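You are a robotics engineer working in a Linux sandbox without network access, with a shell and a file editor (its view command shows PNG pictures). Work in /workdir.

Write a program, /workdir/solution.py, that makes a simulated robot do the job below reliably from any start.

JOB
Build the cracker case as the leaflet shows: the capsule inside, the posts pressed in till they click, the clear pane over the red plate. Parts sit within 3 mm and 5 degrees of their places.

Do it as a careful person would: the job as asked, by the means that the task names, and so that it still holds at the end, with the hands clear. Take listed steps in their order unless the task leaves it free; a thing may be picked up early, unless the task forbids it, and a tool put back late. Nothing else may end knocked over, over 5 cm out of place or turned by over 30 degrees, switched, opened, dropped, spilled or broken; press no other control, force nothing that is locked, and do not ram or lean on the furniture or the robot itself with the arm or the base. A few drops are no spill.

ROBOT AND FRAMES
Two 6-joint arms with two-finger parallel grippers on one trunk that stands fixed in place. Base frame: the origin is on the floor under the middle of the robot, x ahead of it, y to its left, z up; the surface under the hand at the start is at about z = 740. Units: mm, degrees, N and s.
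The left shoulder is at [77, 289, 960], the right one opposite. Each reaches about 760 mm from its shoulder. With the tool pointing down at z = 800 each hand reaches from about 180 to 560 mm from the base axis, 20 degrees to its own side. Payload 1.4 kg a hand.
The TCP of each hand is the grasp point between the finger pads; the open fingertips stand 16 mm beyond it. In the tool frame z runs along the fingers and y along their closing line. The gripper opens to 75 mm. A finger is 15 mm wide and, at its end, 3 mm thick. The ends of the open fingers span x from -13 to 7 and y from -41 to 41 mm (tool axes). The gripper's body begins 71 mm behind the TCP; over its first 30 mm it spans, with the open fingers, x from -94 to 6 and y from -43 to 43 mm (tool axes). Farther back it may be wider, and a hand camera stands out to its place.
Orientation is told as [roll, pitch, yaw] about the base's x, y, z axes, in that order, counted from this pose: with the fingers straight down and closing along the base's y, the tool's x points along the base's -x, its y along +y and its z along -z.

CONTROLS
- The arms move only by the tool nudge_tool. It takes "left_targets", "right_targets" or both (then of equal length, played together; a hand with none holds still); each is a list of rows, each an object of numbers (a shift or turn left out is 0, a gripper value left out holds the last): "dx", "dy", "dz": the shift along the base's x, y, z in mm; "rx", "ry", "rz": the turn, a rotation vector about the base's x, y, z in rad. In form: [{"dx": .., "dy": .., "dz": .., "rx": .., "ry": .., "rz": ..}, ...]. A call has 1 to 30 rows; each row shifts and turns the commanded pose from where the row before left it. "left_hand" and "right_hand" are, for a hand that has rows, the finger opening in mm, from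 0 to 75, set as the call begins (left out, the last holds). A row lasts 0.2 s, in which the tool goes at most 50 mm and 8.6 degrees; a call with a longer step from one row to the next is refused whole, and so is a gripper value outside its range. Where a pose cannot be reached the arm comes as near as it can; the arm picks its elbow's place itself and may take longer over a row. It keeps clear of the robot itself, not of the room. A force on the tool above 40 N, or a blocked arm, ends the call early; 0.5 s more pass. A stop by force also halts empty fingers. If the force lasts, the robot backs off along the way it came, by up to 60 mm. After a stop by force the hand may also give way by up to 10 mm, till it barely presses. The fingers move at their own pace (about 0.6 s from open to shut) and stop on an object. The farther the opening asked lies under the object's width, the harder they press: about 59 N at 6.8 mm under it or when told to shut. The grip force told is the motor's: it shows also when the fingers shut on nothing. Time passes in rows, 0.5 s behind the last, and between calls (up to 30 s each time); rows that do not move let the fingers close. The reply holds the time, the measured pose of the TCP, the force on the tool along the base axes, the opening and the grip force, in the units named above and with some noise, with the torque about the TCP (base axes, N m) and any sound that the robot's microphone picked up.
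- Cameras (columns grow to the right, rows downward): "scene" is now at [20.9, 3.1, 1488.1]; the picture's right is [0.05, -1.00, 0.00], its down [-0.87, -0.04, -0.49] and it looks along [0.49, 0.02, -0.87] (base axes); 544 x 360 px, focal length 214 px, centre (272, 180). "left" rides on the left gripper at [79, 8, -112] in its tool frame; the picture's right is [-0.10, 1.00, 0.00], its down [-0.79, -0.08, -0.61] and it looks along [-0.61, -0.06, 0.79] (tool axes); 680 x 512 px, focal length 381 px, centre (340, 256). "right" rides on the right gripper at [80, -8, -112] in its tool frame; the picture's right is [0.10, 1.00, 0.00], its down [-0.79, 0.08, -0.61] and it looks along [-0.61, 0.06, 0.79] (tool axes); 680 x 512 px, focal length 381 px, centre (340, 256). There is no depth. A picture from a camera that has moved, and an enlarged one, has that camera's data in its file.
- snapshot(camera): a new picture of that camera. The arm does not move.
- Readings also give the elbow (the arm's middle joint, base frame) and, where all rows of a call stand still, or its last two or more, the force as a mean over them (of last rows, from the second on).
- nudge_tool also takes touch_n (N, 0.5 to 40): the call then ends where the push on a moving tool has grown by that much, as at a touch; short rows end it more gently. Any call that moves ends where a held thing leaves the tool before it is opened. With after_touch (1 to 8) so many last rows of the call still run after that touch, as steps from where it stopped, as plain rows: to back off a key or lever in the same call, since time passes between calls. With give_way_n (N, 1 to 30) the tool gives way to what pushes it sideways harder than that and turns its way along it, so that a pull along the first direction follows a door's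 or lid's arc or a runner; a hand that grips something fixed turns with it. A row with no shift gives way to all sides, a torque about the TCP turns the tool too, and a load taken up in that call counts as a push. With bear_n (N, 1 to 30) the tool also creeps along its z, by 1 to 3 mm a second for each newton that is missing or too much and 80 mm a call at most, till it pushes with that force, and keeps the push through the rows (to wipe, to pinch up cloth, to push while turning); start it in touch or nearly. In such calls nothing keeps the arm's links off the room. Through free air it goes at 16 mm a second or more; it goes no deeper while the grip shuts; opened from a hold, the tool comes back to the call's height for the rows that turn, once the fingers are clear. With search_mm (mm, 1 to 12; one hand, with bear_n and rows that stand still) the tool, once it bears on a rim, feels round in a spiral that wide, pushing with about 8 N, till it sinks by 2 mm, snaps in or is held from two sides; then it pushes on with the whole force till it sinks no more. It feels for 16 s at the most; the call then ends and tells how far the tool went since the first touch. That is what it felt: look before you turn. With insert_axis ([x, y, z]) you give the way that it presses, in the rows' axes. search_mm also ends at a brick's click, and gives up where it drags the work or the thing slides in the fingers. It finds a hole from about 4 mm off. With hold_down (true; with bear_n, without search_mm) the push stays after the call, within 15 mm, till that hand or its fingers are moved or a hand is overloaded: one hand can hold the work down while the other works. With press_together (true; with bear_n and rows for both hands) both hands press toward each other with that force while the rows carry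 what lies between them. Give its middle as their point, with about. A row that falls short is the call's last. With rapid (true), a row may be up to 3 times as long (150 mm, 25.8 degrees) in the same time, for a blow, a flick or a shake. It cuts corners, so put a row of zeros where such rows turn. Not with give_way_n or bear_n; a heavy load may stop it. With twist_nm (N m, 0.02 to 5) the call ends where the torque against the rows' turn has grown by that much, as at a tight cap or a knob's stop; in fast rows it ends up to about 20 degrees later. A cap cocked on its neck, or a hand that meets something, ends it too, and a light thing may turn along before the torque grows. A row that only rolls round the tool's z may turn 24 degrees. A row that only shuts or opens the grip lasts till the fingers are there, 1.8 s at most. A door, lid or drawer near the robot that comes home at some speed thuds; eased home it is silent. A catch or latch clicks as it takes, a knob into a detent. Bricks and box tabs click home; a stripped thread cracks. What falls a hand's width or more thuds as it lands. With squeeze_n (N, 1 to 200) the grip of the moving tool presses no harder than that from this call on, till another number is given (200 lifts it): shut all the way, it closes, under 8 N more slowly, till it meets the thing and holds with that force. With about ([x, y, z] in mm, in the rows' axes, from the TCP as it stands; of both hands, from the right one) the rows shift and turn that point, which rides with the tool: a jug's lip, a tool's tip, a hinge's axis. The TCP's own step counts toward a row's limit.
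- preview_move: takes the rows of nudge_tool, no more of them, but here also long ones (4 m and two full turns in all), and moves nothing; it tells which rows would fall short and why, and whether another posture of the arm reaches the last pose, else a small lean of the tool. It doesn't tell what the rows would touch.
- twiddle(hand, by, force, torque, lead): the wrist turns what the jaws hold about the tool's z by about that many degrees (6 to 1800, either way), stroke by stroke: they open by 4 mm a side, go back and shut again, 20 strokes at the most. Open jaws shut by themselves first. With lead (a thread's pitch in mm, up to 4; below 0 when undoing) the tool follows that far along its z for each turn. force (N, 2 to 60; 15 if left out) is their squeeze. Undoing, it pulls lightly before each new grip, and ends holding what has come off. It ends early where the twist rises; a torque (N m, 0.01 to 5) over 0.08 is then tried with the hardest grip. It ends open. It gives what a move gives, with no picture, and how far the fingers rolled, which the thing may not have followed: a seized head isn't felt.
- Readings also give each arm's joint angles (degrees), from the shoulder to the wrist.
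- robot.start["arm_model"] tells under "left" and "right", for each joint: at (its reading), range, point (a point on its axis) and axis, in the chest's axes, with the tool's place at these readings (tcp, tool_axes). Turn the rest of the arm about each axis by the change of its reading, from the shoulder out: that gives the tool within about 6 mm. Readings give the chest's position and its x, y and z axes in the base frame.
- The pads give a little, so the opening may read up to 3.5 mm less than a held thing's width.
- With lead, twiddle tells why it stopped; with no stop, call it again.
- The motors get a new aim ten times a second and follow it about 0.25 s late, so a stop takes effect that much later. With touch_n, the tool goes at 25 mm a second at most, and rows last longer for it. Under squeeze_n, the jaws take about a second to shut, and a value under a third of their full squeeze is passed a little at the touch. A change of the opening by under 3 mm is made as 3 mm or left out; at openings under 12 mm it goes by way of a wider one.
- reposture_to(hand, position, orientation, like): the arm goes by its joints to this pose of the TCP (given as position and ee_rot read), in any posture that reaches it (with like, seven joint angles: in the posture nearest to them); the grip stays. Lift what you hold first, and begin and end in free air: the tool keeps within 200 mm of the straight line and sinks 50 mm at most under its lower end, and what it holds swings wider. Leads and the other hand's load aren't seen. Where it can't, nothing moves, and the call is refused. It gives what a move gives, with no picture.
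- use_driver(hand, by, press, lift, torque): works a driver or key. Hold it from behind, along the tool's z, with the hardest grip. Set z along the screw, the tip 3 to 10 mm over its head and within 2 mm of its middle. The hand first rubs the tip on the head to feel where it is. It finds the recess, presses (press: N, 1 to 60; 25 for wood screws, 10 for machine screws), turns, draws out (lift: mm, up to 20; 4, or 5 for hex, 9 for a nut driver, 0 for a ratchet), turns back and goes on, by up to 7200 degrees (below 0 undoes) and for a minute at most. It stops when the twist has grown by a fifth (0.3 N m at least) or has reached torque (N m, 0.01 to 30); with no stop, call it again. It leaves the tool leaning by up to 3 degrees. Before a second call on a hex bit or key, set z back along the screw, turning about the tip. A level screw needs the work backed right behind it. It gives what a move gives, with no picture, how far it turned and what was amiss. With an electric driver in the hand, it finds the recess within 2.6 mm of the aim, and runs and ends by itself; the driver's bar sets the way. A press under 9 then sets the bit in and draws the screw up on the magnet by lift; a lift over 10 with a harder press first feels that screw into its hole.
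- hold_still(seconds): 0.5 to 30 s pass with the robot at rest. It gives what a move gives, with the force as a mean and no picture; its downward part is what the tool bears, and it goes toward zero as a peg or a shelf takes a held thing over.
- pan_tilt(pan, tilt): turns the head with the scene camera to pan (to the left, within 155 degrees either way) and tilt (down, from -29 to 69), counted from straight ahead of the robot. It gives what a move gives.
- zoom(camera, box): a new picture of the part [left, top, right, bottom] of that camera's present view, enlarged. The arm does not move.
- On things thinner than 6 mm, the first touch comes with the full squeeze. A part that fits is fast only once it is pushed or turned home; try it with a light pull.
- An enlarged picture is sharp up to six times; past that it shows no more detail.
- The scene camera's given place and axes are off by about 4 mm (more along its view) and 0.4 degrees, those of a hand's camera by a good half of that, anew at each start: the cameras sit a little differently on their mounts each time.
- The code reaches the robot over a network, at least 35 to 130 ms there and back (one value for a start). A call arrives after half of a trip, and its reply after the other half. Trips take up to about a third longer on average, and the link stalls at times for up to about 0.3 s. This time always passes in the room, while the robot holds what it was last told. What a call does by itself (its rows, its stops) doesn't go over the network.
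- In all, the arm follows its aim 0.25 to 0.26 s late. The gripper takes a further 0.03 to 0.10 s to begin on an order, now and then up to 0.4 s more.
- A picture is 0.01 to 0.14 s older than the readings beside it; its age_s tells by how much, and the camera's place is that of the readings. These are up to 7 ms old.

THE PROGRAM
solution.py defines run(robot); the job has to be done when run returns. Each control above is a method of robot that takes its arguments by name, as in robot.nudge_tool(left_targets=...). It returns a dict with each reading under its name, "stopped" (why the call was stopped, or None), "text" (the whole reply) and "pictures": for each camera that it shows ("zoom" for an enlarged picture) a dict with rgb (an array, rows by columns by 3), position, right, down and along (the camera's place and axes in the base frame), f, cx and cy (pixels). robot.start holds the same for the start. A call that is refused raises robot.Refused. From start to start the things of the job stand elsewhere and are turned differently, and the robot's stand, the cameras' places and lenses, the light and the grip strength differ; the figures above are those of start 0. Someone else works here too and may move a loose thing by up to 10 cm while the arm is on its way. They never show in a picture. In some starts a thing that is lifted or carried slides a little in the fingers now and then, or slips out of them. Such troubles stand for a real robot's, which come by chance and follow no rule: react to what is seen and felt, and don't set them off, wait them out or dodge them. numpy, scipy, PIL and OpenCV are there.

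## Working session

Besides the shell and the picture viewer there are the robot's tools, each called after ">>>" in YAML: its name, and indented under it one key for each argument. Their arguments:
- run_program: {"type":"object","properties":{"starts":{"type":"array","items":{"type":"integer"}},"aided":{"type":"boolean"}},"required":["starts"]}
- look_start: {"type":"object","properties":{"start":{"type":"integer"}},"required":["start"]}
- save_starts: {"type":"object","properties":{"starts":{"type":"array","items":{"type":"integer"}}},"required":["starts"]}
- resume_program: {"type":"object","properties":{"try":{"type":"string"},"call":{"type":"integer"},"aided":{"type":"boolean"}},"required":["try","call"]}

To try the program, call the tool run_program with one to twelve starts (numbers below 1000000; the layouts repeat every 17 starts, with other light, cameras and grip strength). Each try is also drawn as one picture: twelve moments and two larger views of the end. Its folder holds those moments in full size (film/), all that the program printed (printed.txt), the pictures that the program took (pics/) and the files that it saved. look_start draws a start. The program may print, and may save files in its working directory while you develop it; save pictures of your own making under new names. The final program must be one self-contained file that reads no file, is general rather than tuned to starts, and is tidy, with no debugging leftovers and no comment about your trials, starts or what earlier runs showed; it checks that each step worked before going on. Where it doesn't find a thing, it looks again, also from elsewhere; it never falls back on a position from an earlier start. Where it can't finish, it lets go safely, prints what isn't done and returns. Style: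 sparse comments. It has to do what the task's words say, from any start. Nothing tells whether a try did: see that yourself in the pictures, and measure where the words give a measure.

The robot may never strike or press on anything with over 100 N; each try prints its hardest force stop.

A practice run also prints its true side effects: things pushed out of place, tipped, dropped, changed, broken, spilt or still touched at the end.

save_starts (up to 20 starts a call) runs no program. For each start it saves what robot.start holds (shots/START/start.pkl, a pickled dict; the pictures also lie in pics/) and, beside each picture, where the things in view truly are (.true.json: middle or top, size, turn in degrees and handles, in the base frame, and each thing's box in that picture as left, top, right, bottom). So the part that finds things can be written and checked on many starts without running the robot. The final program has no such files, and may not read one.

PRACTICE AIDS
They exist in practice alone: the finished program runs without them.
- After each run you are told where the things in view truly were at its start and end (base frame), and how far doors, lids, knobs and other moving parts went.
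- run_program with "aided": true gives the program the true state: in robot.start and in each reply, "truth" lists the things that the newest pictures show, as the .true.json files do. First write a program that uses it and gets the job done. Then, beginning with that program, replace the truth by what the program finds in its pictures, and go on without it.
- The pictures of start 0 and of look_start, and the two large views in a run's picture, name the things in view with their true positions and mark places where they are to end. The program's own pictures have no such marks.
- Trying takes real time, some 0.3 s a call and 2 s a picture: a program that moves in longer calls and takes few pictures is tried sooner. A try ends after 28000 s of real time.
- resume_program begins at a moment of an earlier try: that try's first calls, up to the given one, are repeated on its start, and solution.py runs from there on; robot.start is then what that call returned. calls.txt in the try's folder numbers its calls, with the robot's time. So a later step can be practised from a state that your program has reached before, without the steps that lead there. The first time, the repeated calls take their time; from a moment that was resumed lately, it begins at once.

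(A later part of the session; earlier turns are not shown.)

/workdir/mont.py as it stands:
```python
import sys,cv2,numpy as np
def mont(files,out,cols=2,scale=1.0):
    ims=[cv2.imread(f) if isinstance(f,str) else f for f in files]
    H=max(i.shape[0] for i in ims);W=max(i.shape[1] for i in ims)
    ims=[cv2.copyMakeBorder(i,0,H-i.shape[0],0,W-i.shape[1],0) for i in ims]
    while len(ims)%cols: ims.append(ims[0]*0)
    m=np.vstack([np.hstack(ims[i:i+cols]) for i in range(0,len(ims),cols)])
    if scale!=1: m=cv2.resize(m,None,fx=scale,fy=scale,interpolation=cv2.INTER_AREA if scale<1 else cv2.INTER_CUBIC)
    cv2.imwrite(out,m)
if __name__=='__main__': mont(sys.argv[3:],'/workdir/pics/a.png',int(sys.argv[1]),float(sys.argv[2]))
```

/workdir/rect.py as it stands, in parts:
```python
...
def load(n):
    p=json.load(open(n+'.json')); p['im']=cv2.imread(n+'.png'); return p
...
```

```bash
cd /workdir; cut -c1-250 runs/012_start0/log.txt
```

```text
[1] resync [-0.   0.  -0.   0.  -0.  -0.1] .7, 4.7, 0.0, 90.7, 84.3, 90.6, -39.6]
right_elbow: [92.0, -327.1, 1222.9]
chest position: [0.1, 0.0, 959.9]
chest axes: [[1.0, 0.0, 0.0], [0.0, 1.0, 0.0], [0.0, 0.0, 1.0]]
head pan, tilt: [2.6, 60.3]
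[2] resync [-0.  -0.  -0.   0.  -0.  -0.1] .7, 4.7, 0.0, 90.7, 84.3, 90.6, -39.6]
right_elbow: [92.0, -327.1, 1222.9]
chest position: [0.1, 0.0, 959.9]
chest axes: [[1.0, 0.0, 0.0], [0.0, 1.0, 0.0], [0.0, 0.0, 1.0]]
head pan, tilt: [2.6, 60.3]
[10] fit 1 0.5s  plin:0.88/0.86 <he plinth 3.4mm 0.9d> caps:0.75/0.66 <e capsule 0.3mm 1.3d> fram:0.82/0.80 <top frame 7.7mm 1.0d> lid:0.66/0.50 <the lid 11.7mm 2.3d> hold:0.88/0.82 <st holder 4.5mm 2.0d> hold:0.64/0.63 <ne holder 3.9mm 0.4d> post:0.
[10] == checkpoint survey sim 9 real 18
[10] take the capsule right cost 2.2 tilt 20 [ 0.  0. 29.] place [   0.    0.    0.   -0.   -0. -160.]
[13] fit 2 0.2s  <he plinth 1.9mm 0.4d> caps:0.94/0.93 <e capsule 0.8mm 4.0d> fram:0.95/0.92 <top frame 4.0mm 0.2d> <st holder 1.5mm 0.2d> post:0.72/0.65 <a post 0.3mm 0.8d> <ight hand 18.2mm 3.6d>
[15] fit 3 0.2s  plin:0.79/0.72 <he plinth 1.0mm 0.3d> caps:0.90/0.87 <e capsule 0.2mm 6.4d> <top frame 1.2mm 0.0d> lid:0.74/0.50 <the lid 3.1mm 0.2d> post:0.86/0.73 <ight hand 2.5mm 0.8d>
[16] at grasp [ 1.3  0.7 -0.  -0.2  0.4  0.1]
[17] width 39.6
[21] fit 4 0.2s  plin:0.70/0.58 <he plinth 2.5mm 0.1d> caps:0.98/0.98 <e capsule 1.5mm 1.4d> fram:0.80/0.80 <ight hand 9.0mm 0.5d>
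[21] line_up [-8.1  6.  14.7] [-1.1  1.3  0.5] inhand [ -0.8  -2.6  26.  -81.1 139.4  14.7]
[23] fit 5 0.2s  plin:0.73/0.64 caps:0.94/0.90 fram:0.84/0.85
[23] line_up [-3.2 -1.  -5.9] [-0.4  0.3 -0.2] inhand [ -1.   -2.7  26.1 -81.3 139.6  14.9]
[25] fit 6 0.2s  plin:0.76/0.68 caps:0.97/0.95 fram:0.82/0.84
[25] line_up [-1.3  0.1 -0.5] [-0.3  0.4 -0.3] inhand [ -0.8  -2.6  26.  -81.4 139.4  15. ]
[27] fit 7 0.2s  plin:0.75/0.68 caps:0.96/0.92 fram:0.85/0.86
[27] line_up [-0.4  0.8 -0.6] [-0.1  0.2 -0.4] inhand [ -0.8  -2.7  26.1 -81.5 139.3  14.9]
[29] fit 8 0.2s  plin:0.73/0.66 caps:0.87/0.66 fram:0.83/0.84 <ight hand 1.6mm 0.2d>
[29] capsule down [ 0.5  1.3 -0.7  0.4 -0.1  0. ]
[33] fit 9 0.2s  plin:0.71/0.54 caps:0.87/0.85 <e capsule 0.9mm 1.4d> fram:0.83/0.85 <ight hand 1.2mm 0.3d>
[33] capsule [ 0.3  0.3 -0.8 -1.3  0.6 -0. ]
[33] == checkpoint capsule sim 49 real 85
[33] plinth [520.1 -33.3 765. ] 154.09349777451408 -> [334.  -19.3 765. ] -178.90650222548592
[33] ring right 1.975531322883468 16.0
[35] fit 10 0.2s  plin:0.77/0.65 caps:0.87/0.82 fram:0.80/0.64
[37] at grasp [ 0.6  0.1 -0.1 -0.2  0.2  0.1]
[38] width 49.6
[39] slide [ 9.9  4.9  0.3  1.4 -1.5  0.3] [5.3 1.3 0.7] [ 1.2 -0.2  1.2  5.   3.  -0.7]
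[40] slide [ 5.   3.8  0.4  0.8 -1.1 -0.3] [ 3.3 -0.8  1.8] [ 0.9 -0.1  1.1  3.8  2.8 -0.6]
[41] slide [ 1.3  0.5  0.9 -0.  -0.6 -0.6] [4.9 0.7 1.7] [ 0.9 -0.   1.1  2.9  2.7 -0.3]
[42] slide [ 1.1 -1.4  1.1 -0.5 -0.4 -0.2] [ 4.4 -0.4  2.6] [ 0.9 -0.   1.2  2.6  2.5  0. ]
[43] slide [ 1.1 -2.2  1.5 -0.7 -0.2  0.3] [3.  1.2 2.6] [0.9 0.1 1.2 2.6 2.2 0.2]
[47] fit 11 0.2s  plin:0.82/0.77 <he plinth 2.6mm 0.0d> caps:0.90/0.88 fram:0.97/0.96 <ight hand 4.0mm 0.6d>
[47] plinth off goal [ 1.7 -3.8  0.3 -0.  -0.   0.2]
[47] == checkpoint plinth sim 74 real 132
[47] take a post right cost 0.5 tilt 12 [  0.   0. 118.] place [ 70.  70.   0.   0.   0. 180.]
[49] fit 12 0.4s  plin:0.79/0.75 caps:0.70/0.63 hold:0.89/0.85 <st holder 3.4mm 0.1d> hold:0.48/0.42 <ne holder 2.7mm 0.1d> post:0.96/0.97 post:0.87/0.82 post:0.81/0.77 post:0.54/0.52 pane:0.84/0.72 pane:0.36/0.16 pane:0.76/0.71 pane:0.76/0.69 <ight 
[51] fit 13 0.4s  plin:0.72/0.64 caps:0.73/0.53 hold:0.80/0.54 hold:0.59/0.56 post:0.97/0.97 post:0.97/0.95 post:0.77/0.75 pane:0.87/0.75 pane:0.38/0.24 pane:0.77/0.71 <ight hand 1.0mm 0.2d>
[53] at grasp [-0.2  0.2 -0.4  0.1 -0.2 -0.1]
[54] width 19.2
[58] fit 14 0.4s  plin:0.82/0.80 <he plinth 1.1mm 0.2d> caps:0.88/0.86 fram:0.86/0.86 lid:0.58/0.53 <the lid 3.2mm 0.2d> hold:0.87/0.75 hold:0.65/0.68 post:0.79/0.79 <a post 1.0mm 0.8d> post:0.94/0.91 post:0.88/0.85 post:0.89/0.73 pane:0.84/0.81 pane
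[58] line_up [-6.6 -3.6 11.9] [-0.7  0.4 -0.8] inhand [  0.2  -0.3 118.3  -0.7 168.    0.9]
[60] fit 15 0.4s  plin:0.80/0.78 caps:0.86/0.84 fram:0.85/0.85 lid:0.79/0.74 <the lid 1.1mm 0.1d> hold:0.84/0.65 hold:0.62/0.62 post:0.79/0.76 post:0.91/0.82 post:0.90/0.87 post:0.75/0.62 pane:0.73/0.74 pane:0.42/0.32 pane:0.64/0.63 <ight hand 1.1mm 
[60] line_up [-1.9 -0.5 -1.3] [-0.4 -0.2  0.1] inhand [  0.6  -0.3 117.9  -0.8 168.4   1. ]
[62] fit 16 0.4s  plin:0.81/0.78 caps:0.86/0.83 fram:0.85/0.85 lid:0.79/0.75 <the lid 1.1mm 0.1d> hold:0.87/0.77 hold:0.62/0.59 post:0.78/0.80 post:0.91/0.84 post:0.89/0.86 post:0.76/0.73 pane:0.78/0.76 pane:0.40/0.30 pane:0.79/0.66
[62] line_up [ 0.2 -0.5 -0.4] [-0.3 -0.2 -0.1] inhand [  0.9  -0.3 117.6  -0.8 168.4   1. ]
[64] fit 17 0.4s  plin:0.81/0.79 caps:0.82/0.79 fram:0.86/0.81 lid:0.73/0.67 hold:0.87/0.88 hold:0.70/0.70 post:0.82/0.79 post:0.89/0.78 post:0.91/0.87 post:0.85/0.62 pane:0.76/0.73 pane:0.41/0.35 pane:0.76/0.61
[64] post down [-0.  -0.5  2.9 -0.1 -0.  -0.3] [-0.2  0.3  6.4]
[65] press 10 [-0.2  0.1 12.5] [-0.5 -0.8  1.9]
[66]   * nudge_tool None ['heard: snap']
[66] press 16 [-0.2 -0.6 17.8] [-1.4 -0.2  0.8]
[67] press 22 [-2.4 -0.3 22.9] [-1.7 -0.6  0.4]
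[68] press 28 [-1.7 -1.1 27.6] [-5.4 -3.9 -3.9]
[69] press 34 [-1.3 -1.2 32.3] [-6.  -3.9 -4.4]
[70] fit 18 0.4s  plin:0.81/0.79 caps:0.86/0.83 fram:0.88/0.86 lid:0.71/0.63 <the lid 1.0mm 0.0d> hold:0.87/0.88 hold:0.66/0.62 post:0.82/0.79 post:0.89/0.78 post:0.89/0.86 post:0.93/0.62 pane:0.73/0.69 pane:0.40/0.34 pane:0.76/0.60 <ight hand 7.3mm 
[70] post pressed [-0.1 -0.3  1.9 -0.2 -0.3 -0.2]
[74] fit 19 0.4s  plin:0.83/0.79 caps:0.85/0.81 fram:0.83/0.80 lid:0.76/0.75 hold:0.85/0.72 hold:0.59/0.61 post:0.97/0.98 post:0.94/0.92 post:0.90/0.89 post:0.92/0.84 pane:0.68/0.69 pane:0.36/0.26 pane:0.68/0.65 <ight hand 3.1mm 0.5d>
[74] post [ 0.1 -0.1  0.2 -0.5  0.1  0.5]
[74] == checkpoint post sim 114 real 212
[74] take a post right cost 0.5 tilt 20 [  0.   0. 118.] place [-70.  70.   0.   0.   0. 180.]
[76] fit 20 0.3s  plin:0.81/0.76 caps:0.82/0.67 fram:0.88/0.79 hold:0.90/0.73 hold:0.66/0.66 post:0.78/0.78 post:0.96/0.96 post:0.96/0.95 post:0.84/0.81 pane:0.91/0.87 pane:0.48/0.46 pane:0.64/0.64 <ight hand 1.6mm 0.2d>
[77] at grasp [ 0.1 -0.5 -0.2  0.1  0.2  0. ]
[78] width 19.2
[82] fit 21 0.3s  plin:0.96/0.97 fram:0.95/0.95 lid:0.62/0.40 hold:0.58/0.53 post:0.77/0.79 post:0.92/0.89 pane:0.88/0.83 pane:0.45/0.29 pane:0.87/0.82 pane:0.67/0.69 <ight hand 2.8mm 0.7d>
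[82] line_up [ 5.4  0.3 19.3] [ 0.7 -1.  -0.2] inhand [  0.9  -0.3 117.8  -0.  160.5  -0.2]
[84] fit 22 0.2s  plin:0.96/0.96 fram:0.96/0.97 lid:0.67/0.63 <st holder 0.7mm 0.9d> hold:0.59/0.55 post:0.84/0.86 post:0.96/0.94 <a post 0.1mm 1.0d> pane:0.89/0.77 pane:0.46/0.33 pane:0.87/0.82 pane:0.83/0.76
[84] line_up [-1.3  0.2 -1.2] [-0.2  0.2  0.2] inhand [  1.1  -0.2 117.7  -0.2 160.5  -0.2]
[86] fit 23 0.3s  plin:0.94/0.95 fram:0.95/0.95 lid:0.67/0.62 hold:0.58/0.59 post:0.82/0.86 post:0.96/0.93 pane:0.87/0.76 pane:0.43/0.27 pane:0.89/0.86 pane:0.84/0.78 <ight hand 1.0mm 0.1d>
[86] post down [-3.  -0.7 15.4 -0.2  0.   0.4] [ 0.6 -0.7 14.3]
[87] press 10 [-0.1  0.4 18.9] [-3.9  0.1 14.4]
[88] press 16 [-1.  -1.3 22.2] [-4.7 -0.1 13.5]
[89] press 22 [ 0.5 -0.4 27.8] [-7.6 -1.   8.3]
[90] press 28 [-0.5 -1.1 30.2] [-6.  -0.9  6.5]
[91] press 34 [ 5.2 -1.3 29.1] [27.9 -0.1 -1.7]
[92] fit 24 0.2s  fram:0.68/0.62 lid:0.71/0.55 hold:0.30/0.27 post:0.26/0.08 post:0.20/0.18 pane:0.89/0.63 pane:0.50/0.32 pane:0.39/0.26 pane:0.36/0.48 <ight hand 9.9mm 2.1d>
```

```bash
cd /workdir; cut -c1-250 runs/012_start11/log.txt | tail -42; ls -la --time-style=full-iso runs/012*/*.pkl | cut -c30-
```

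```text
[10] == checkpoint survey sim 9 real 17
[10] take the capsule right cost 2.2 tilt 20 [ 0.  0. 29.] place [  0.   0.   0.   0.   0. 160.]
[13] fit 2 0.1s  caps:0.94/0.93 <e capsule 2.1mm 3.8d> lid:0.71/0.55 <ight hand 7.1mm 2.2d>
[15] fit 3 0.1s  caps:0.88/0.82 <e capsule 0.4mm 2.7d> lid:0.68/0.61 <the lid 1.5mm 0.2d> <ight hand 1.0mm 0.5d>
[16] at grasp [-0.1  0.  -0.6 -0.1 -0.1  0.3]
[17] width 39.5
[20] fit 4 0.2s  plin:0.78/0.71 <he plinth 2.1mm 0.2d> caps:0.95/0.91 <e capsule 1.0mm 1.0d> fram:0.84/0.72 lid:0.82/0.78 <ight hand 1.9mm 0.6d>
[20] line_up [-1.7 -2.2  4.3] [-2.   2.2  0. ] inhand [  0.3  -1.   29.4 -27.3 156.9   5.7]
[22] fit 5 0.2s  plin:0.78/0.72 caps:0.93/0.86 fram:0.84/0.74 <top frame 1.2mm 0.1d> lid:0.68/0.66
[22] line_up [-0.6 -1.4 -3.2] [-0.4  0.5 -0.2] inhand [  0.3  -1.   29.4 -27.1 156.9   5.5]
[24] fit 6 0.2s  plin:0.77/0.70 caps:0.93/0.87 fram:0.84/0.71 lid:0.59/0.58
[24] line_up [-1.1 -1.1 -3. ] [-0.4  0.4  0.2] inhand [  0.3  -1.   29.4 -27.  157.    5.5]
[26] fit 7 0.3s  plin:0.74/0.70 caps:0.93/0.86 fram:0.82/0.66 lid:0.61/0.59 <ight hand 1.1mm 0.2d>
[26] line_up [-0.8 -0.9 -2.7] [-0.4  0.1  0.3] inhand [  0.3  -1.   29.4 -26.8 156.9   5.5]
[28] fit 8 0.2s  plin:0.76/0.70 caps:0.94/0.88 fram:0.81/0.63 lid:0.55/0.54
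[28] line_up [-1.7 -1.9 -2.9] [-0.4  0.2  0.1] inhand [  0.2  -1.1  29.4 -26.7 157.1   5.4]
[31] fit 9 0.2s  plin:0.72/0.67 caps:0.80/0.69 fram:0.81/0.68 lid:0.65/0.64 <ight hand 1.5mm 0.3d>
[31] capsule down [ 1.   0.7 -0.4  0.1 -0.4 -0.1]
[35] fit 10 0.2s  plin:0.76/0.60 caps:0.88/0.83 <e capsule 0.9mm 1.4d> fram:0.89/0.90 lid:0.79/0.75 <the lid 1.2mm 0.1d> <ne holder 1.5mm 0.3d>
[35] capsule [ 0.3  0.4 -0.7 -0.6  1.3  0. ]
[35] == checkpoint capsule sim 44 real 78
[35] plinth [340.3  47.5 765.7] -165.95052973012318 -> [340.3  47.5 765.7] -165.95052973012318
[35] == checkpoint plinth sim 44 real 82
[35] take a post right cost 0.6 tilt 12 [  0.   0. 118.] place [70. 70.  0.  0.  0.  0.]
[37] fit 11 0.2s  <st holder 0.7mm 0.7d> hold:0.76/0.77 post:0.92/0.90 post:0.98/0.99 pane:0.93/0.93 pane:0.55/0.45 <ight hand 4.1mm 1.4d>
[38] at grasp [-0.1 -1.   1.7  0.1 -0.   0.3]
[39] width 19.4
[43] fit 12 0.4s  plin:0.85/0.83 <he plinth 1.5mm 0.1d> caps:0.88/0.86 fram:0.84/0.84 <top frame 2.5mm 0.9d> lid:0.72/0.69 <the lid 1.2mm 0.1d> hold:0.68/0.69 hold:0.70/0.62 post:0.84/0.83 <a post 2.4mm 0.9d> post:0.81/0.81 post:0.94/0.93 pane:0.75/0
[43] line_up [ 6.3 -0.7 15.2] [-0.7 -0.3 -0.7] inhand [  -2.6    0.6  114.3 -178.4    0.4   18.2]
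[45] fit 13 0.4s  plin:0.82/0.80 caps:0.88/0.87 fram:0.84/0.84 lid:0.65/0.51 hold:0.78/0.73 post:0.81/0.73 post:0.80/0.68 post:0.95/0.93 pane:0.73/0.72 pane:0.57/0.54 pane:0.71/0.60 pane:0.83/0.77
[45] line_up [ 2.1  0.5 -1.4] [ 0.3 -0.3  0.2] inhand [  -2.7    0.6  114.2 -178.4    0.4   18.1]
[47] fit 14 0.4s  plin:0.83/0.81 caps:0.86/0.86 fram:0.87/0.89 lid:0.65/0.51 hold:0.78/0.73 post:0.86/0.87 post:0.78/0.55 post:0.95/0.94 pane:0.67/0.65 pane:0.57/0.52 pane:0.71/0.60 pane:0.82/0.77
[47] line_up [ 1.4  0.3 -1.9] [ 0.4 -0.2  0.2] inhand [  -2.7    0.6  114.2 -178.4    0.4   18.3]
[49] fit 15 0.4s  plin:0.81/0.80 caps:0.84/0.83 fram:0.84/0.80 lid:0.67/0.48 hold:0.78/0.76 hold:0.72/0.70 post:0.84/0.80 post:0.77/0.57 post:0.96/0.94 pane:0.84/0.81 pane:0.60/0.59 pane:0.70/0.56 pane:0.87/0.77
[49] post down [0.1 0.2 2.3 0.4 0.  0. ] [0.8 1.4 7.6]
[50] press 10 [-0.4 -0.1 12.1] [0.7 0.6 1.4]
[51]   * nudge_tool None ['heard: snap']
[51] press 16 [-0.4 -0.8 19.2] [ 1.2  1.3 -0.1]
[52] press 22 [-1.3 -0.6 22.6] [ 1.7  1.1 -0.8]
[53] press 28 [-1.7 -0.8 26.3] [ 5.7  3.4 -5.4]
[54] press 34 [-1.   0.2 32.3] [ 6.4  3.8 -6.5]
[55] fit 16 0.4s  plin:0.20/0.19 caps:0.08/0.08 fram:0.11/0.12 lid:0.03/0.09 hold:0.18/0.14 hold:0.26/0.26 <ne holder 1.0mm 0.1d> post:0.88/0.85 post:0.25/0.25 post:0.18/0.17 pane:0.32/0.21 pane:0.05/0.10 pane:0.00/0.11 <ight hand 1.3mm 0.3d>
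960 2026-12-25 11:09:08.030848424 +0000 runs/012_start0/ck_10_survey.pkl
985 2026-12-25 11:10:15.046850874 +0000 runs/012_start0/ck_33_capsule.pkl
934 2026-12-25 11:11:02.462852607 +0000 runs/012_start0/ck_47_plinth.pkl
639 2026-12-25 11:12:22.638855537 +0000 runs/012_start0/ck_74_post.pkl
985 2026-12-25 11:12:22.642849835 +0000 runs/012_start0/log.pkl
594 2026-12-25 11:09:06.146848355 +0000 runs/012_start11/ck_10_survey.pkl
798 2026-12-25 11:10:07.842850610 +0000 runs/012_start11/ck_35_capsule.pkl
798 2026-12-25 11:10:11.218850734 +0000 runs/012_start11/ck_35_plinth.pkl
293 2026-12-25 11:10:11.222603118 +0000 runs/012_start11/log.pkl
```

```bash
cd /workdir; cat > pl.py <<'E'
import pickle,numpy as np,sys
np.set_printoptions(precision=2,suppress=True,linewidth=200,formatter={'float':lambda v:'%6.2f'%v})
L=pickle.load(open(sys.argv[1]+'/log.pkl','rb')); a,b=int(sys.argv[2]),int(sys.argv[3])
for e in L:
    if e[0]=='play' and a<=e[10]<=b: print('%3d'%e[10],e[1][0],'dt',e[4]-e[3],'dq',e[5]-e[2],'lead',e[4]-e[5],'Fz %.1f'%e[6][2],(e[7] or '')[-4:])
E
python3 pl.py runs/012_start11 1 35; echo; python3 pl.py runs/012_start0 1 74 | grep -v '^ 39\|^ 4[0-4]'
```

```text
  3 l dt [ 78.41 -19.29   4.21   7.17   0.44 -28.29] dq [ 78.17 -18.84   3.98   6.96   0.42 -28.27] lead [  0.22  -0.43   0.21   0.21   0.02  -0.09] Fz -0.3 
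  4 r dt [-16.60 -13.24  -3.22   8.68   0.48 -33.23] dq [-16.47 -12.74  -2.94   8.53   0.51 -32.73] lead [ -0.17  -0.45  -0.34   0.21   0.06  -0.45] Fz -0.8 
 12 r dt [ 79.02  72.83 -59.55 -25.30  -0.05  -0.13] dq [ 78.88  71.92 -59.86 -24.46  -0.07  -0.76] lead [ -0.03   0.46  -0.03  -0.63   0.08   0.18] Fz -0.1 
 14 r dt [ -0.46   2.83   2.00  -5.20  -0.83  -1.89] dq [ -0.37   2.66   1.53  -5.24  -0.45  -1.38] lead [ -0.14   0.39   0.98  -0.93  -0.43  -0.36] Fz 0.2 
 16 r dt [ -0.23   2.96   1.01  -3.44   1.81   3.19] dq [ -0.26   2.39   2.25  -4.42   1.13   2.31] lead [ -0.14   0.86   0.04  -0.14   0.22   0.55] Fz 0.7 
 17 r dt [  0.00   0.00   0.00   0.00   0.00   0.00] dq [ -0.01   0.03  -0.08   0.06   0.01   0.29] lead [ -0.13   0.83   0.12  -0.19   0.21   0.26] Fz 1.2 
 18 r dt [  0.01  -3.34  -5.01   6.86  -0.02   0.00] dq [ -0.11  -0.82  -5.54   7.16   0.09   0.01] lead [ -0.02  -1.68   0.65  -0.49   0.10   0.25] Fz -1.2 sule
 19 r dt [ 23.76 -27.61  49.21 -17.51 -12.30 -35.85] dq [ 23.46 -28.29  49.52 -17.39 -11.67 -35.41] lead [  0.29  -1.00   0.34  -0.62  -0.53  -0.19] Fz -1.2 sule
 21 r dt [  0.17  -1.13   4.17  -5.16  -0.50  -0.13] dq [  0.31  -1.02   4.01  -5.13  -0.88  -0.47] lead [  0.22  -1.11   0.55  -0.63  -0.28  -0.00] Fz -1.7 sule
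 23 r dt [  0.05  -0.04  -0.07  -0.01  -0.10   0.23] dq [  0.20  -0.13   0.32  -0.25  -0.19   0.10] lead [  0.11  -1.11   0.34  -0.47  -0.28   0.09] Fz -1.3 sule
 25 r dt [  0.00  -0.08   0.12  -0.03  -0.04  -0.24] dq [ -0.06  -0.19   0.30  -0.32  -0.14  -0.02] lead [  0.21  -0.99   0.25  -0.28  -0.30  -0.20] Fz -1.4 sule
 27 r dt [ -0.05  -0.13   0.03  -0.01   0.04  -0.33] dq [  0.03   0.03   0.06   0.36  -0.09  -0.39] lead [  0.10  -1.14   0.25  -0.54  -0.18  -0.13] Fz -0.7 sule
 29 r dt [ -0.07   0.15  -0.76   0.12   0.02   0.00] dq [ -0.10   0.05  -0.18  -0.07   0.00  -0.00] lead [  0.15  -0.98  -0.35  -0.31  -0.21  -0.20] Fz -1.0 sule
 30 r dt [  0.01   3.66   2.11  -1.46   0.14   0.01] dq [  0.23   1.43   0.79  -2.37  -0.33  -0.18] lead [ -0.08   1.25   0.97   0.60   0.26  -0.01] Fz 3.6 sule
 32 r dt [  0.00  -0.93  -0.75  -0.56  -0.08   0.02] dq [ -0.05  -0.10   0.03  -0.03  -0.09  -0.02] lead [  0.07   0.43   0.16   0.14   0.15  -0.07] Fz 1.9 sule
 33 r dt [  0.00   0.00   0.00   0.00   0.00   0.00] dq [  0.06  -0.01   0.02   0.00  -0.02  -0.06] lead [  0.01   0.44   0.13   0.14   0.16  -0.01] Fz 0.2 sule
 34 r dt [  0.01  -4.88  -3.35   6.52  -0.05   0.01] dq [ -0.06  -3.58  -2.79   6.51   0.17   0.12] lead [  0.08  -0.86  -0.42   0.16  -0.05  -0.11] Fz -0.8 

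  3 l dt [ 81.62 -24.66  11.04   5.83  -0.36 -31.51] dq [ 81.19 -24.47  10.84   5.57  -0.11 -31.10] lead [  0.38  -0.17   0.18   0.27  -0.25  -0.46] Fz 1.2 
  4 r dt [-10.30 -12.73   9.28  -4.29   0.68 -39.50] dq [-10.22 -12.06   8.61  -3.86   0.61 -39.29] lead [ -0.09  -0.69   0.67  -0.40   0.07  -0.31] Fz 1.5 
 12 r dt [ 91.37  25.62  21.09 -54.31  12.69  38.21] dq [ 91.01  24.37  21.49 -54.29  12.68  37.76] lead [  0.27   0.57   0.26  -0.42   0.08   0.15] Fz 1.3 
 14 r dt [  2.76   6.58  -1.87  -4.48  -1.48   4.86] dq [  2.66   6.47  -1.32  -4.71  -1.08   4.67] lead [  0.18   0.68  -0.23  -0.25  -0.22   0.50] Fz 0.1 
 16 r dt [  0.22   3.68   3.83  -8.62  -2.15  -7.18] dq [  0.18   3.83   3.13  -8.19  -1.97  -6.17] lead [  0.05   0.51   0.53  -0.76  -0.18  -0.28] Fz -0.2 
 17 r dt [  0.00   0.00   0.00   0.00   0.00   0.00] dq [ -0.09   0.05   0.35  -0.33  -0.06   0.01] lead [  0.14   0.45   0.18  -0.44  -0.12  -0.29] Fz 0.2 
 18 r dt [  0.01  -6.76  -2.81   8.76   0.00  -0.02] dq [ -0.09  -5.70  -1.93   7.91   0.04   0.04] lead [  0.24  -0.61  -0.70   0.41  -0.15  -0.35] Fz -1.2 sule
 20 r dt [-12.90  38.79 -69.07  28.45  -3.09 -11.64] dq [-12.43  37.69 -69.47  29.45  -3.17 -11.65] lead [ -0.22   0.49  -0.29  -0.59  -0.07  -0.33] Fz -0.8 sule
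 22 r dt [ -0.96  -1.69   5.51  -5.53   0.59   1.17] dq [ -1.04  -0.14   4.87  -5.71   0.47   0.53] lead [ -0.25  -1.03   0.31  -0.50   0.21   0.39] Fz -0.2 sule
 24 r dt [ -0.05   0.39  -1.89   1.63   0.21   0.16] dq [ -0.21  -0.06  -0.95   0.75   0.49   0.47] lead [ -0.17  -0.63  -0.61   0.34   0.05   0.19] Fz -0.2 sule
 26 r dt [ -0.08  -0.28   1.47  -1.35   0.16   0.40] dq [ -0.06  -0.13   0.42  -0.56   0.15   0.07] lead [ -0.25  -0.89   0.74  -0.69   0.22   0.62] Fz -0.2 sule
 28 r dt [  0.13   3.50   1.26  -1.02  -0.04  -0.43] dq [ -0.01   0.88   1.55  -2.51   0.13   0.21] lead [ -0.20   1.65   0.70   0.58   0.23   0.08] Fz 2.9 sule
 30 r dt [  0.16  -1.24  -0.69  -0.28  -0.13  -0.06] dq [ -0.02   0.01  -0.36   0.35   0.13   0.04] lead [ -0.09   0.33   0.48  -0.12   0.02   0.05] Fz 1.2 sule
 31 r dt [  0.00   0.00   0.00   0.00   0.00   0.00] dq [  0.02  -0.03   0.07  -0.04   0.03   0.08] lead [ -0.11   0.35   0.41  -0.09  -0.01  -0.02] Fz 0.3 sule
 32 r dt [ -0.02  -3.23  -4.90   6.67   0.00   0.02] dq [ -0.20  -1.71  -4.22   6.42   0.10   0.08] lead [  0.07  -1.17  -0.27   0.16  -0.10  -0.08] Fz -1.8 
 34 r dt [  1.06   5.92 -10.90   8.44  -7.93 -20.43] dq [  0.78   4.10 -10.78   8.48  -7.84 -20.07] lead [  0.22   0.51  -0.12  -0.05  -0.06  -0.30] Fz 0.0 
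 36 r dt [  0.26   3.34   6.86  -9.38  -0.04  -0.02] dq [  0.19   2.74   6.84  -9.09   0.17  -0.07] lead [  0.24   1.02   0.08  -0.46  -0.20  -0.21] Fz 3.4 
 37 r dt [  0.02  -0.25  -1.00   1.15  -0.28  -0.00] dq [  0.00   0.33  -0.83   0.79  -0.03   0.01] lead [  0.27   0.43  -0.09  -0.10  -0.45  -0.22] Fz 0.3 
 38 r dt [  0.00   0.00   0.00   0.00   0.00   0.00] dq [  0.09  -0.01   0.00  -0.01  -0.20   0.01] lead [  0.17   0.44  -0.09  -0.09  -0.26  -0.22] Fz 0.2 
 45 r dt [  0.00   0.00   0.00   0.00   0.00   0.00] dq [ -0.00   0.00  -0.02   0.51   0.25  -0.05] lead [  0.35   0.10   0.35   0.36   0.46   0.16] Fz 0.9 
 46 r dt [ -0.18  -6.43  -4.50   9.27  -0.13  -0.01] dq [ -0.25  -5.62  -3.58   9.42   0.45   0.35] lead [  0.42  -0.71  -0.57   0.21  -0.12  -0.20] Fz -2.7 
 48 r dt [-44.90 -27.18  12.07  29.35   6.65  65.57] dq [-44.60 -28.40  10.92  30.07   6.44  65.46] lead [ -0.02   0.39   0.73  -0.63   0.25   0.08] Fz 2.2 
 50 r dt [  1.21   0.07   4.12  -3.36  -0.08  -0.47] dq [  0.92   0.44   4.32  -3.64   0.12  -0.23] lead [  0.10   0.19   0.35  -0.24   0.24   0.03] Fz 0.9 
 52 r dt [ -0.03   2.70   6.23  -9.02   0.11   0.20] dq [ -0.26   2.77   6.24  -9.19   0.39   0.21] lead [  0.15   0.22   0.32  -0.10   0.08   0.19] Fz 0.2 
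 53 r dt [  0.28  -1.33  -0.11   0.65  -0.41  -0.09] dq [  0.16  -0.60   0.06   0.26  -0.04   0.09] lead [  0.26  -0.51   0.15   0.29  -0.29   0.01] Fz -0.3 
 54 r dt [  0.00   0.00   0.00   0.00   0.00   0.00] dq [  0.17  -0.05   0.05   0.14  -0.28  -0.04] lead [  0.10  -0.46   0.10   0.15  -0.00   0.05] Fz 0.0 
 55 r dt [  0.01  -3.34  -7.86  10.56  -0.05  -0.01] dq [ -0.03  -3.40  -6.76  10.16   0.00   0.03] lead [  0.13  -0.40  -1.00   0.55  -0.05   0.02] Fz -2.2 post
 57 r dt [ 42.14   6.72  -4.30  -8.60 -19.45 -123.43] dq [ 42.19   6.17  -4.99  -7.57 -19.33 -123.25] lead [  0.08   0.16  -0.30  -0.48  -0.17  -0.17] Fz -0.2 post
 59 r dt [ -0.74   1.54   2.17  -3.50   0.77   1.63] dq [ -0.35   1.29   1.92  -3.84   0.33   1.20] lead [ -0.37   0.38  -0.04  -0.10   0.33   0.39] Fz 0.9 post
 61 r dt [ -0.47   0.14  -1.09   0.28   0.42   0.35] dq [ -0.45   0.23  -0.29  -0.13   0.18   0.33] lead [ -0.41   0.26  -0.71   0.13   0.64   0.50] Fz -1.3 post
 63 r dt [  0.18   2.59   4.72  -5.08  -0.43  -0.23] dq [ -0.08   1.32   2.87  -4.13   0.29   0.12] lead [ -0.12   1.47   1.28  -0.99  -0.08   0.19] Fz 6.4 post
 65 r dt [ -0.02   1.18   0.96  -0.11  -0.15  -0.02] dq [ -0.05  -0.01   0.26  -0.25   0.10   0.12] lead [ -0.05   2.62   2.09  -0.98  -0.31   0.09] Fz 12.5 post
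 66 r dt [  0.01   1.18   1.00  -0.14  -0.16  -0.11] dq [  0.28   0.15   0.08  -0.14  -0.11  -0.19] lead [ -0.32   3.65   3.01  -0.97  -0.37   0.17] Fz 17.8 post
 67 r dt [  0.00   1.14   1.02  -0.16  -0.19  -0.05] dq [ -0.07   0.21  -0.13   0.13   0.07   0.04] lead [ -0.25   4.58   4.16  -1.26  -0.62   0.08] Fz 22.9 post
 68 r dt [ -0.01   1.20   0.96  -0.13  -0.15  -0.05] dq [  0.02   0.52   0.46  -0.08   0.03   0.04] lead [ -0.28   5.26   4.65  -1.31  -0.79  -0.02] Fz 27.6 post
 69 r dt [ -0.01   1.17   0.99  -0.13  -0.15  -0.05] dq [  0.08  -0.04   0.17  -0.12  -0.01  -0.08] lead [ -0.36   6.47   5.48  -1.33  -0.93   0.01] Fz 32.3 post
 71 r dt [  0.26  -6.19  -5.43   1.32   0.79  -0.02] dq [ -0.14  -0.89  -0.43  -0.05  -0.04   0.08] lead [  0.02   1.11   0.59  -0.10  -0.06  -0.01] Fz 3.9 post
 72 r dt [  0.00   0.00   0.00   0.00   0.00   0.00] dq [  0.01   0.39   0.35  -0.18  -0.03   0.01] lead [  0.01   0.71   0.24   0.09  -0.03  -0.02] Fz 0.8 post
 73 r dt [ -0.05  -4.67  -8.43  10.22   0.00  -0.01] dq [ -0.28  -3.45  -7.54  10.12   0.08   0.21] lead [  0.24  -0.50  -0.65   0.18  -0.11  -0.24] Fz -1.3 
```

```bash
cd /workdir; python3 mont.py 2 1.0 runs/012_start0/fits/022_0.jpg runs/012_start0/fits/023_0.jpg runs/012_start0/fits/006_0.jpg runs/012_start0/fits/013_0.jpg
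```

```text
(no output)
```

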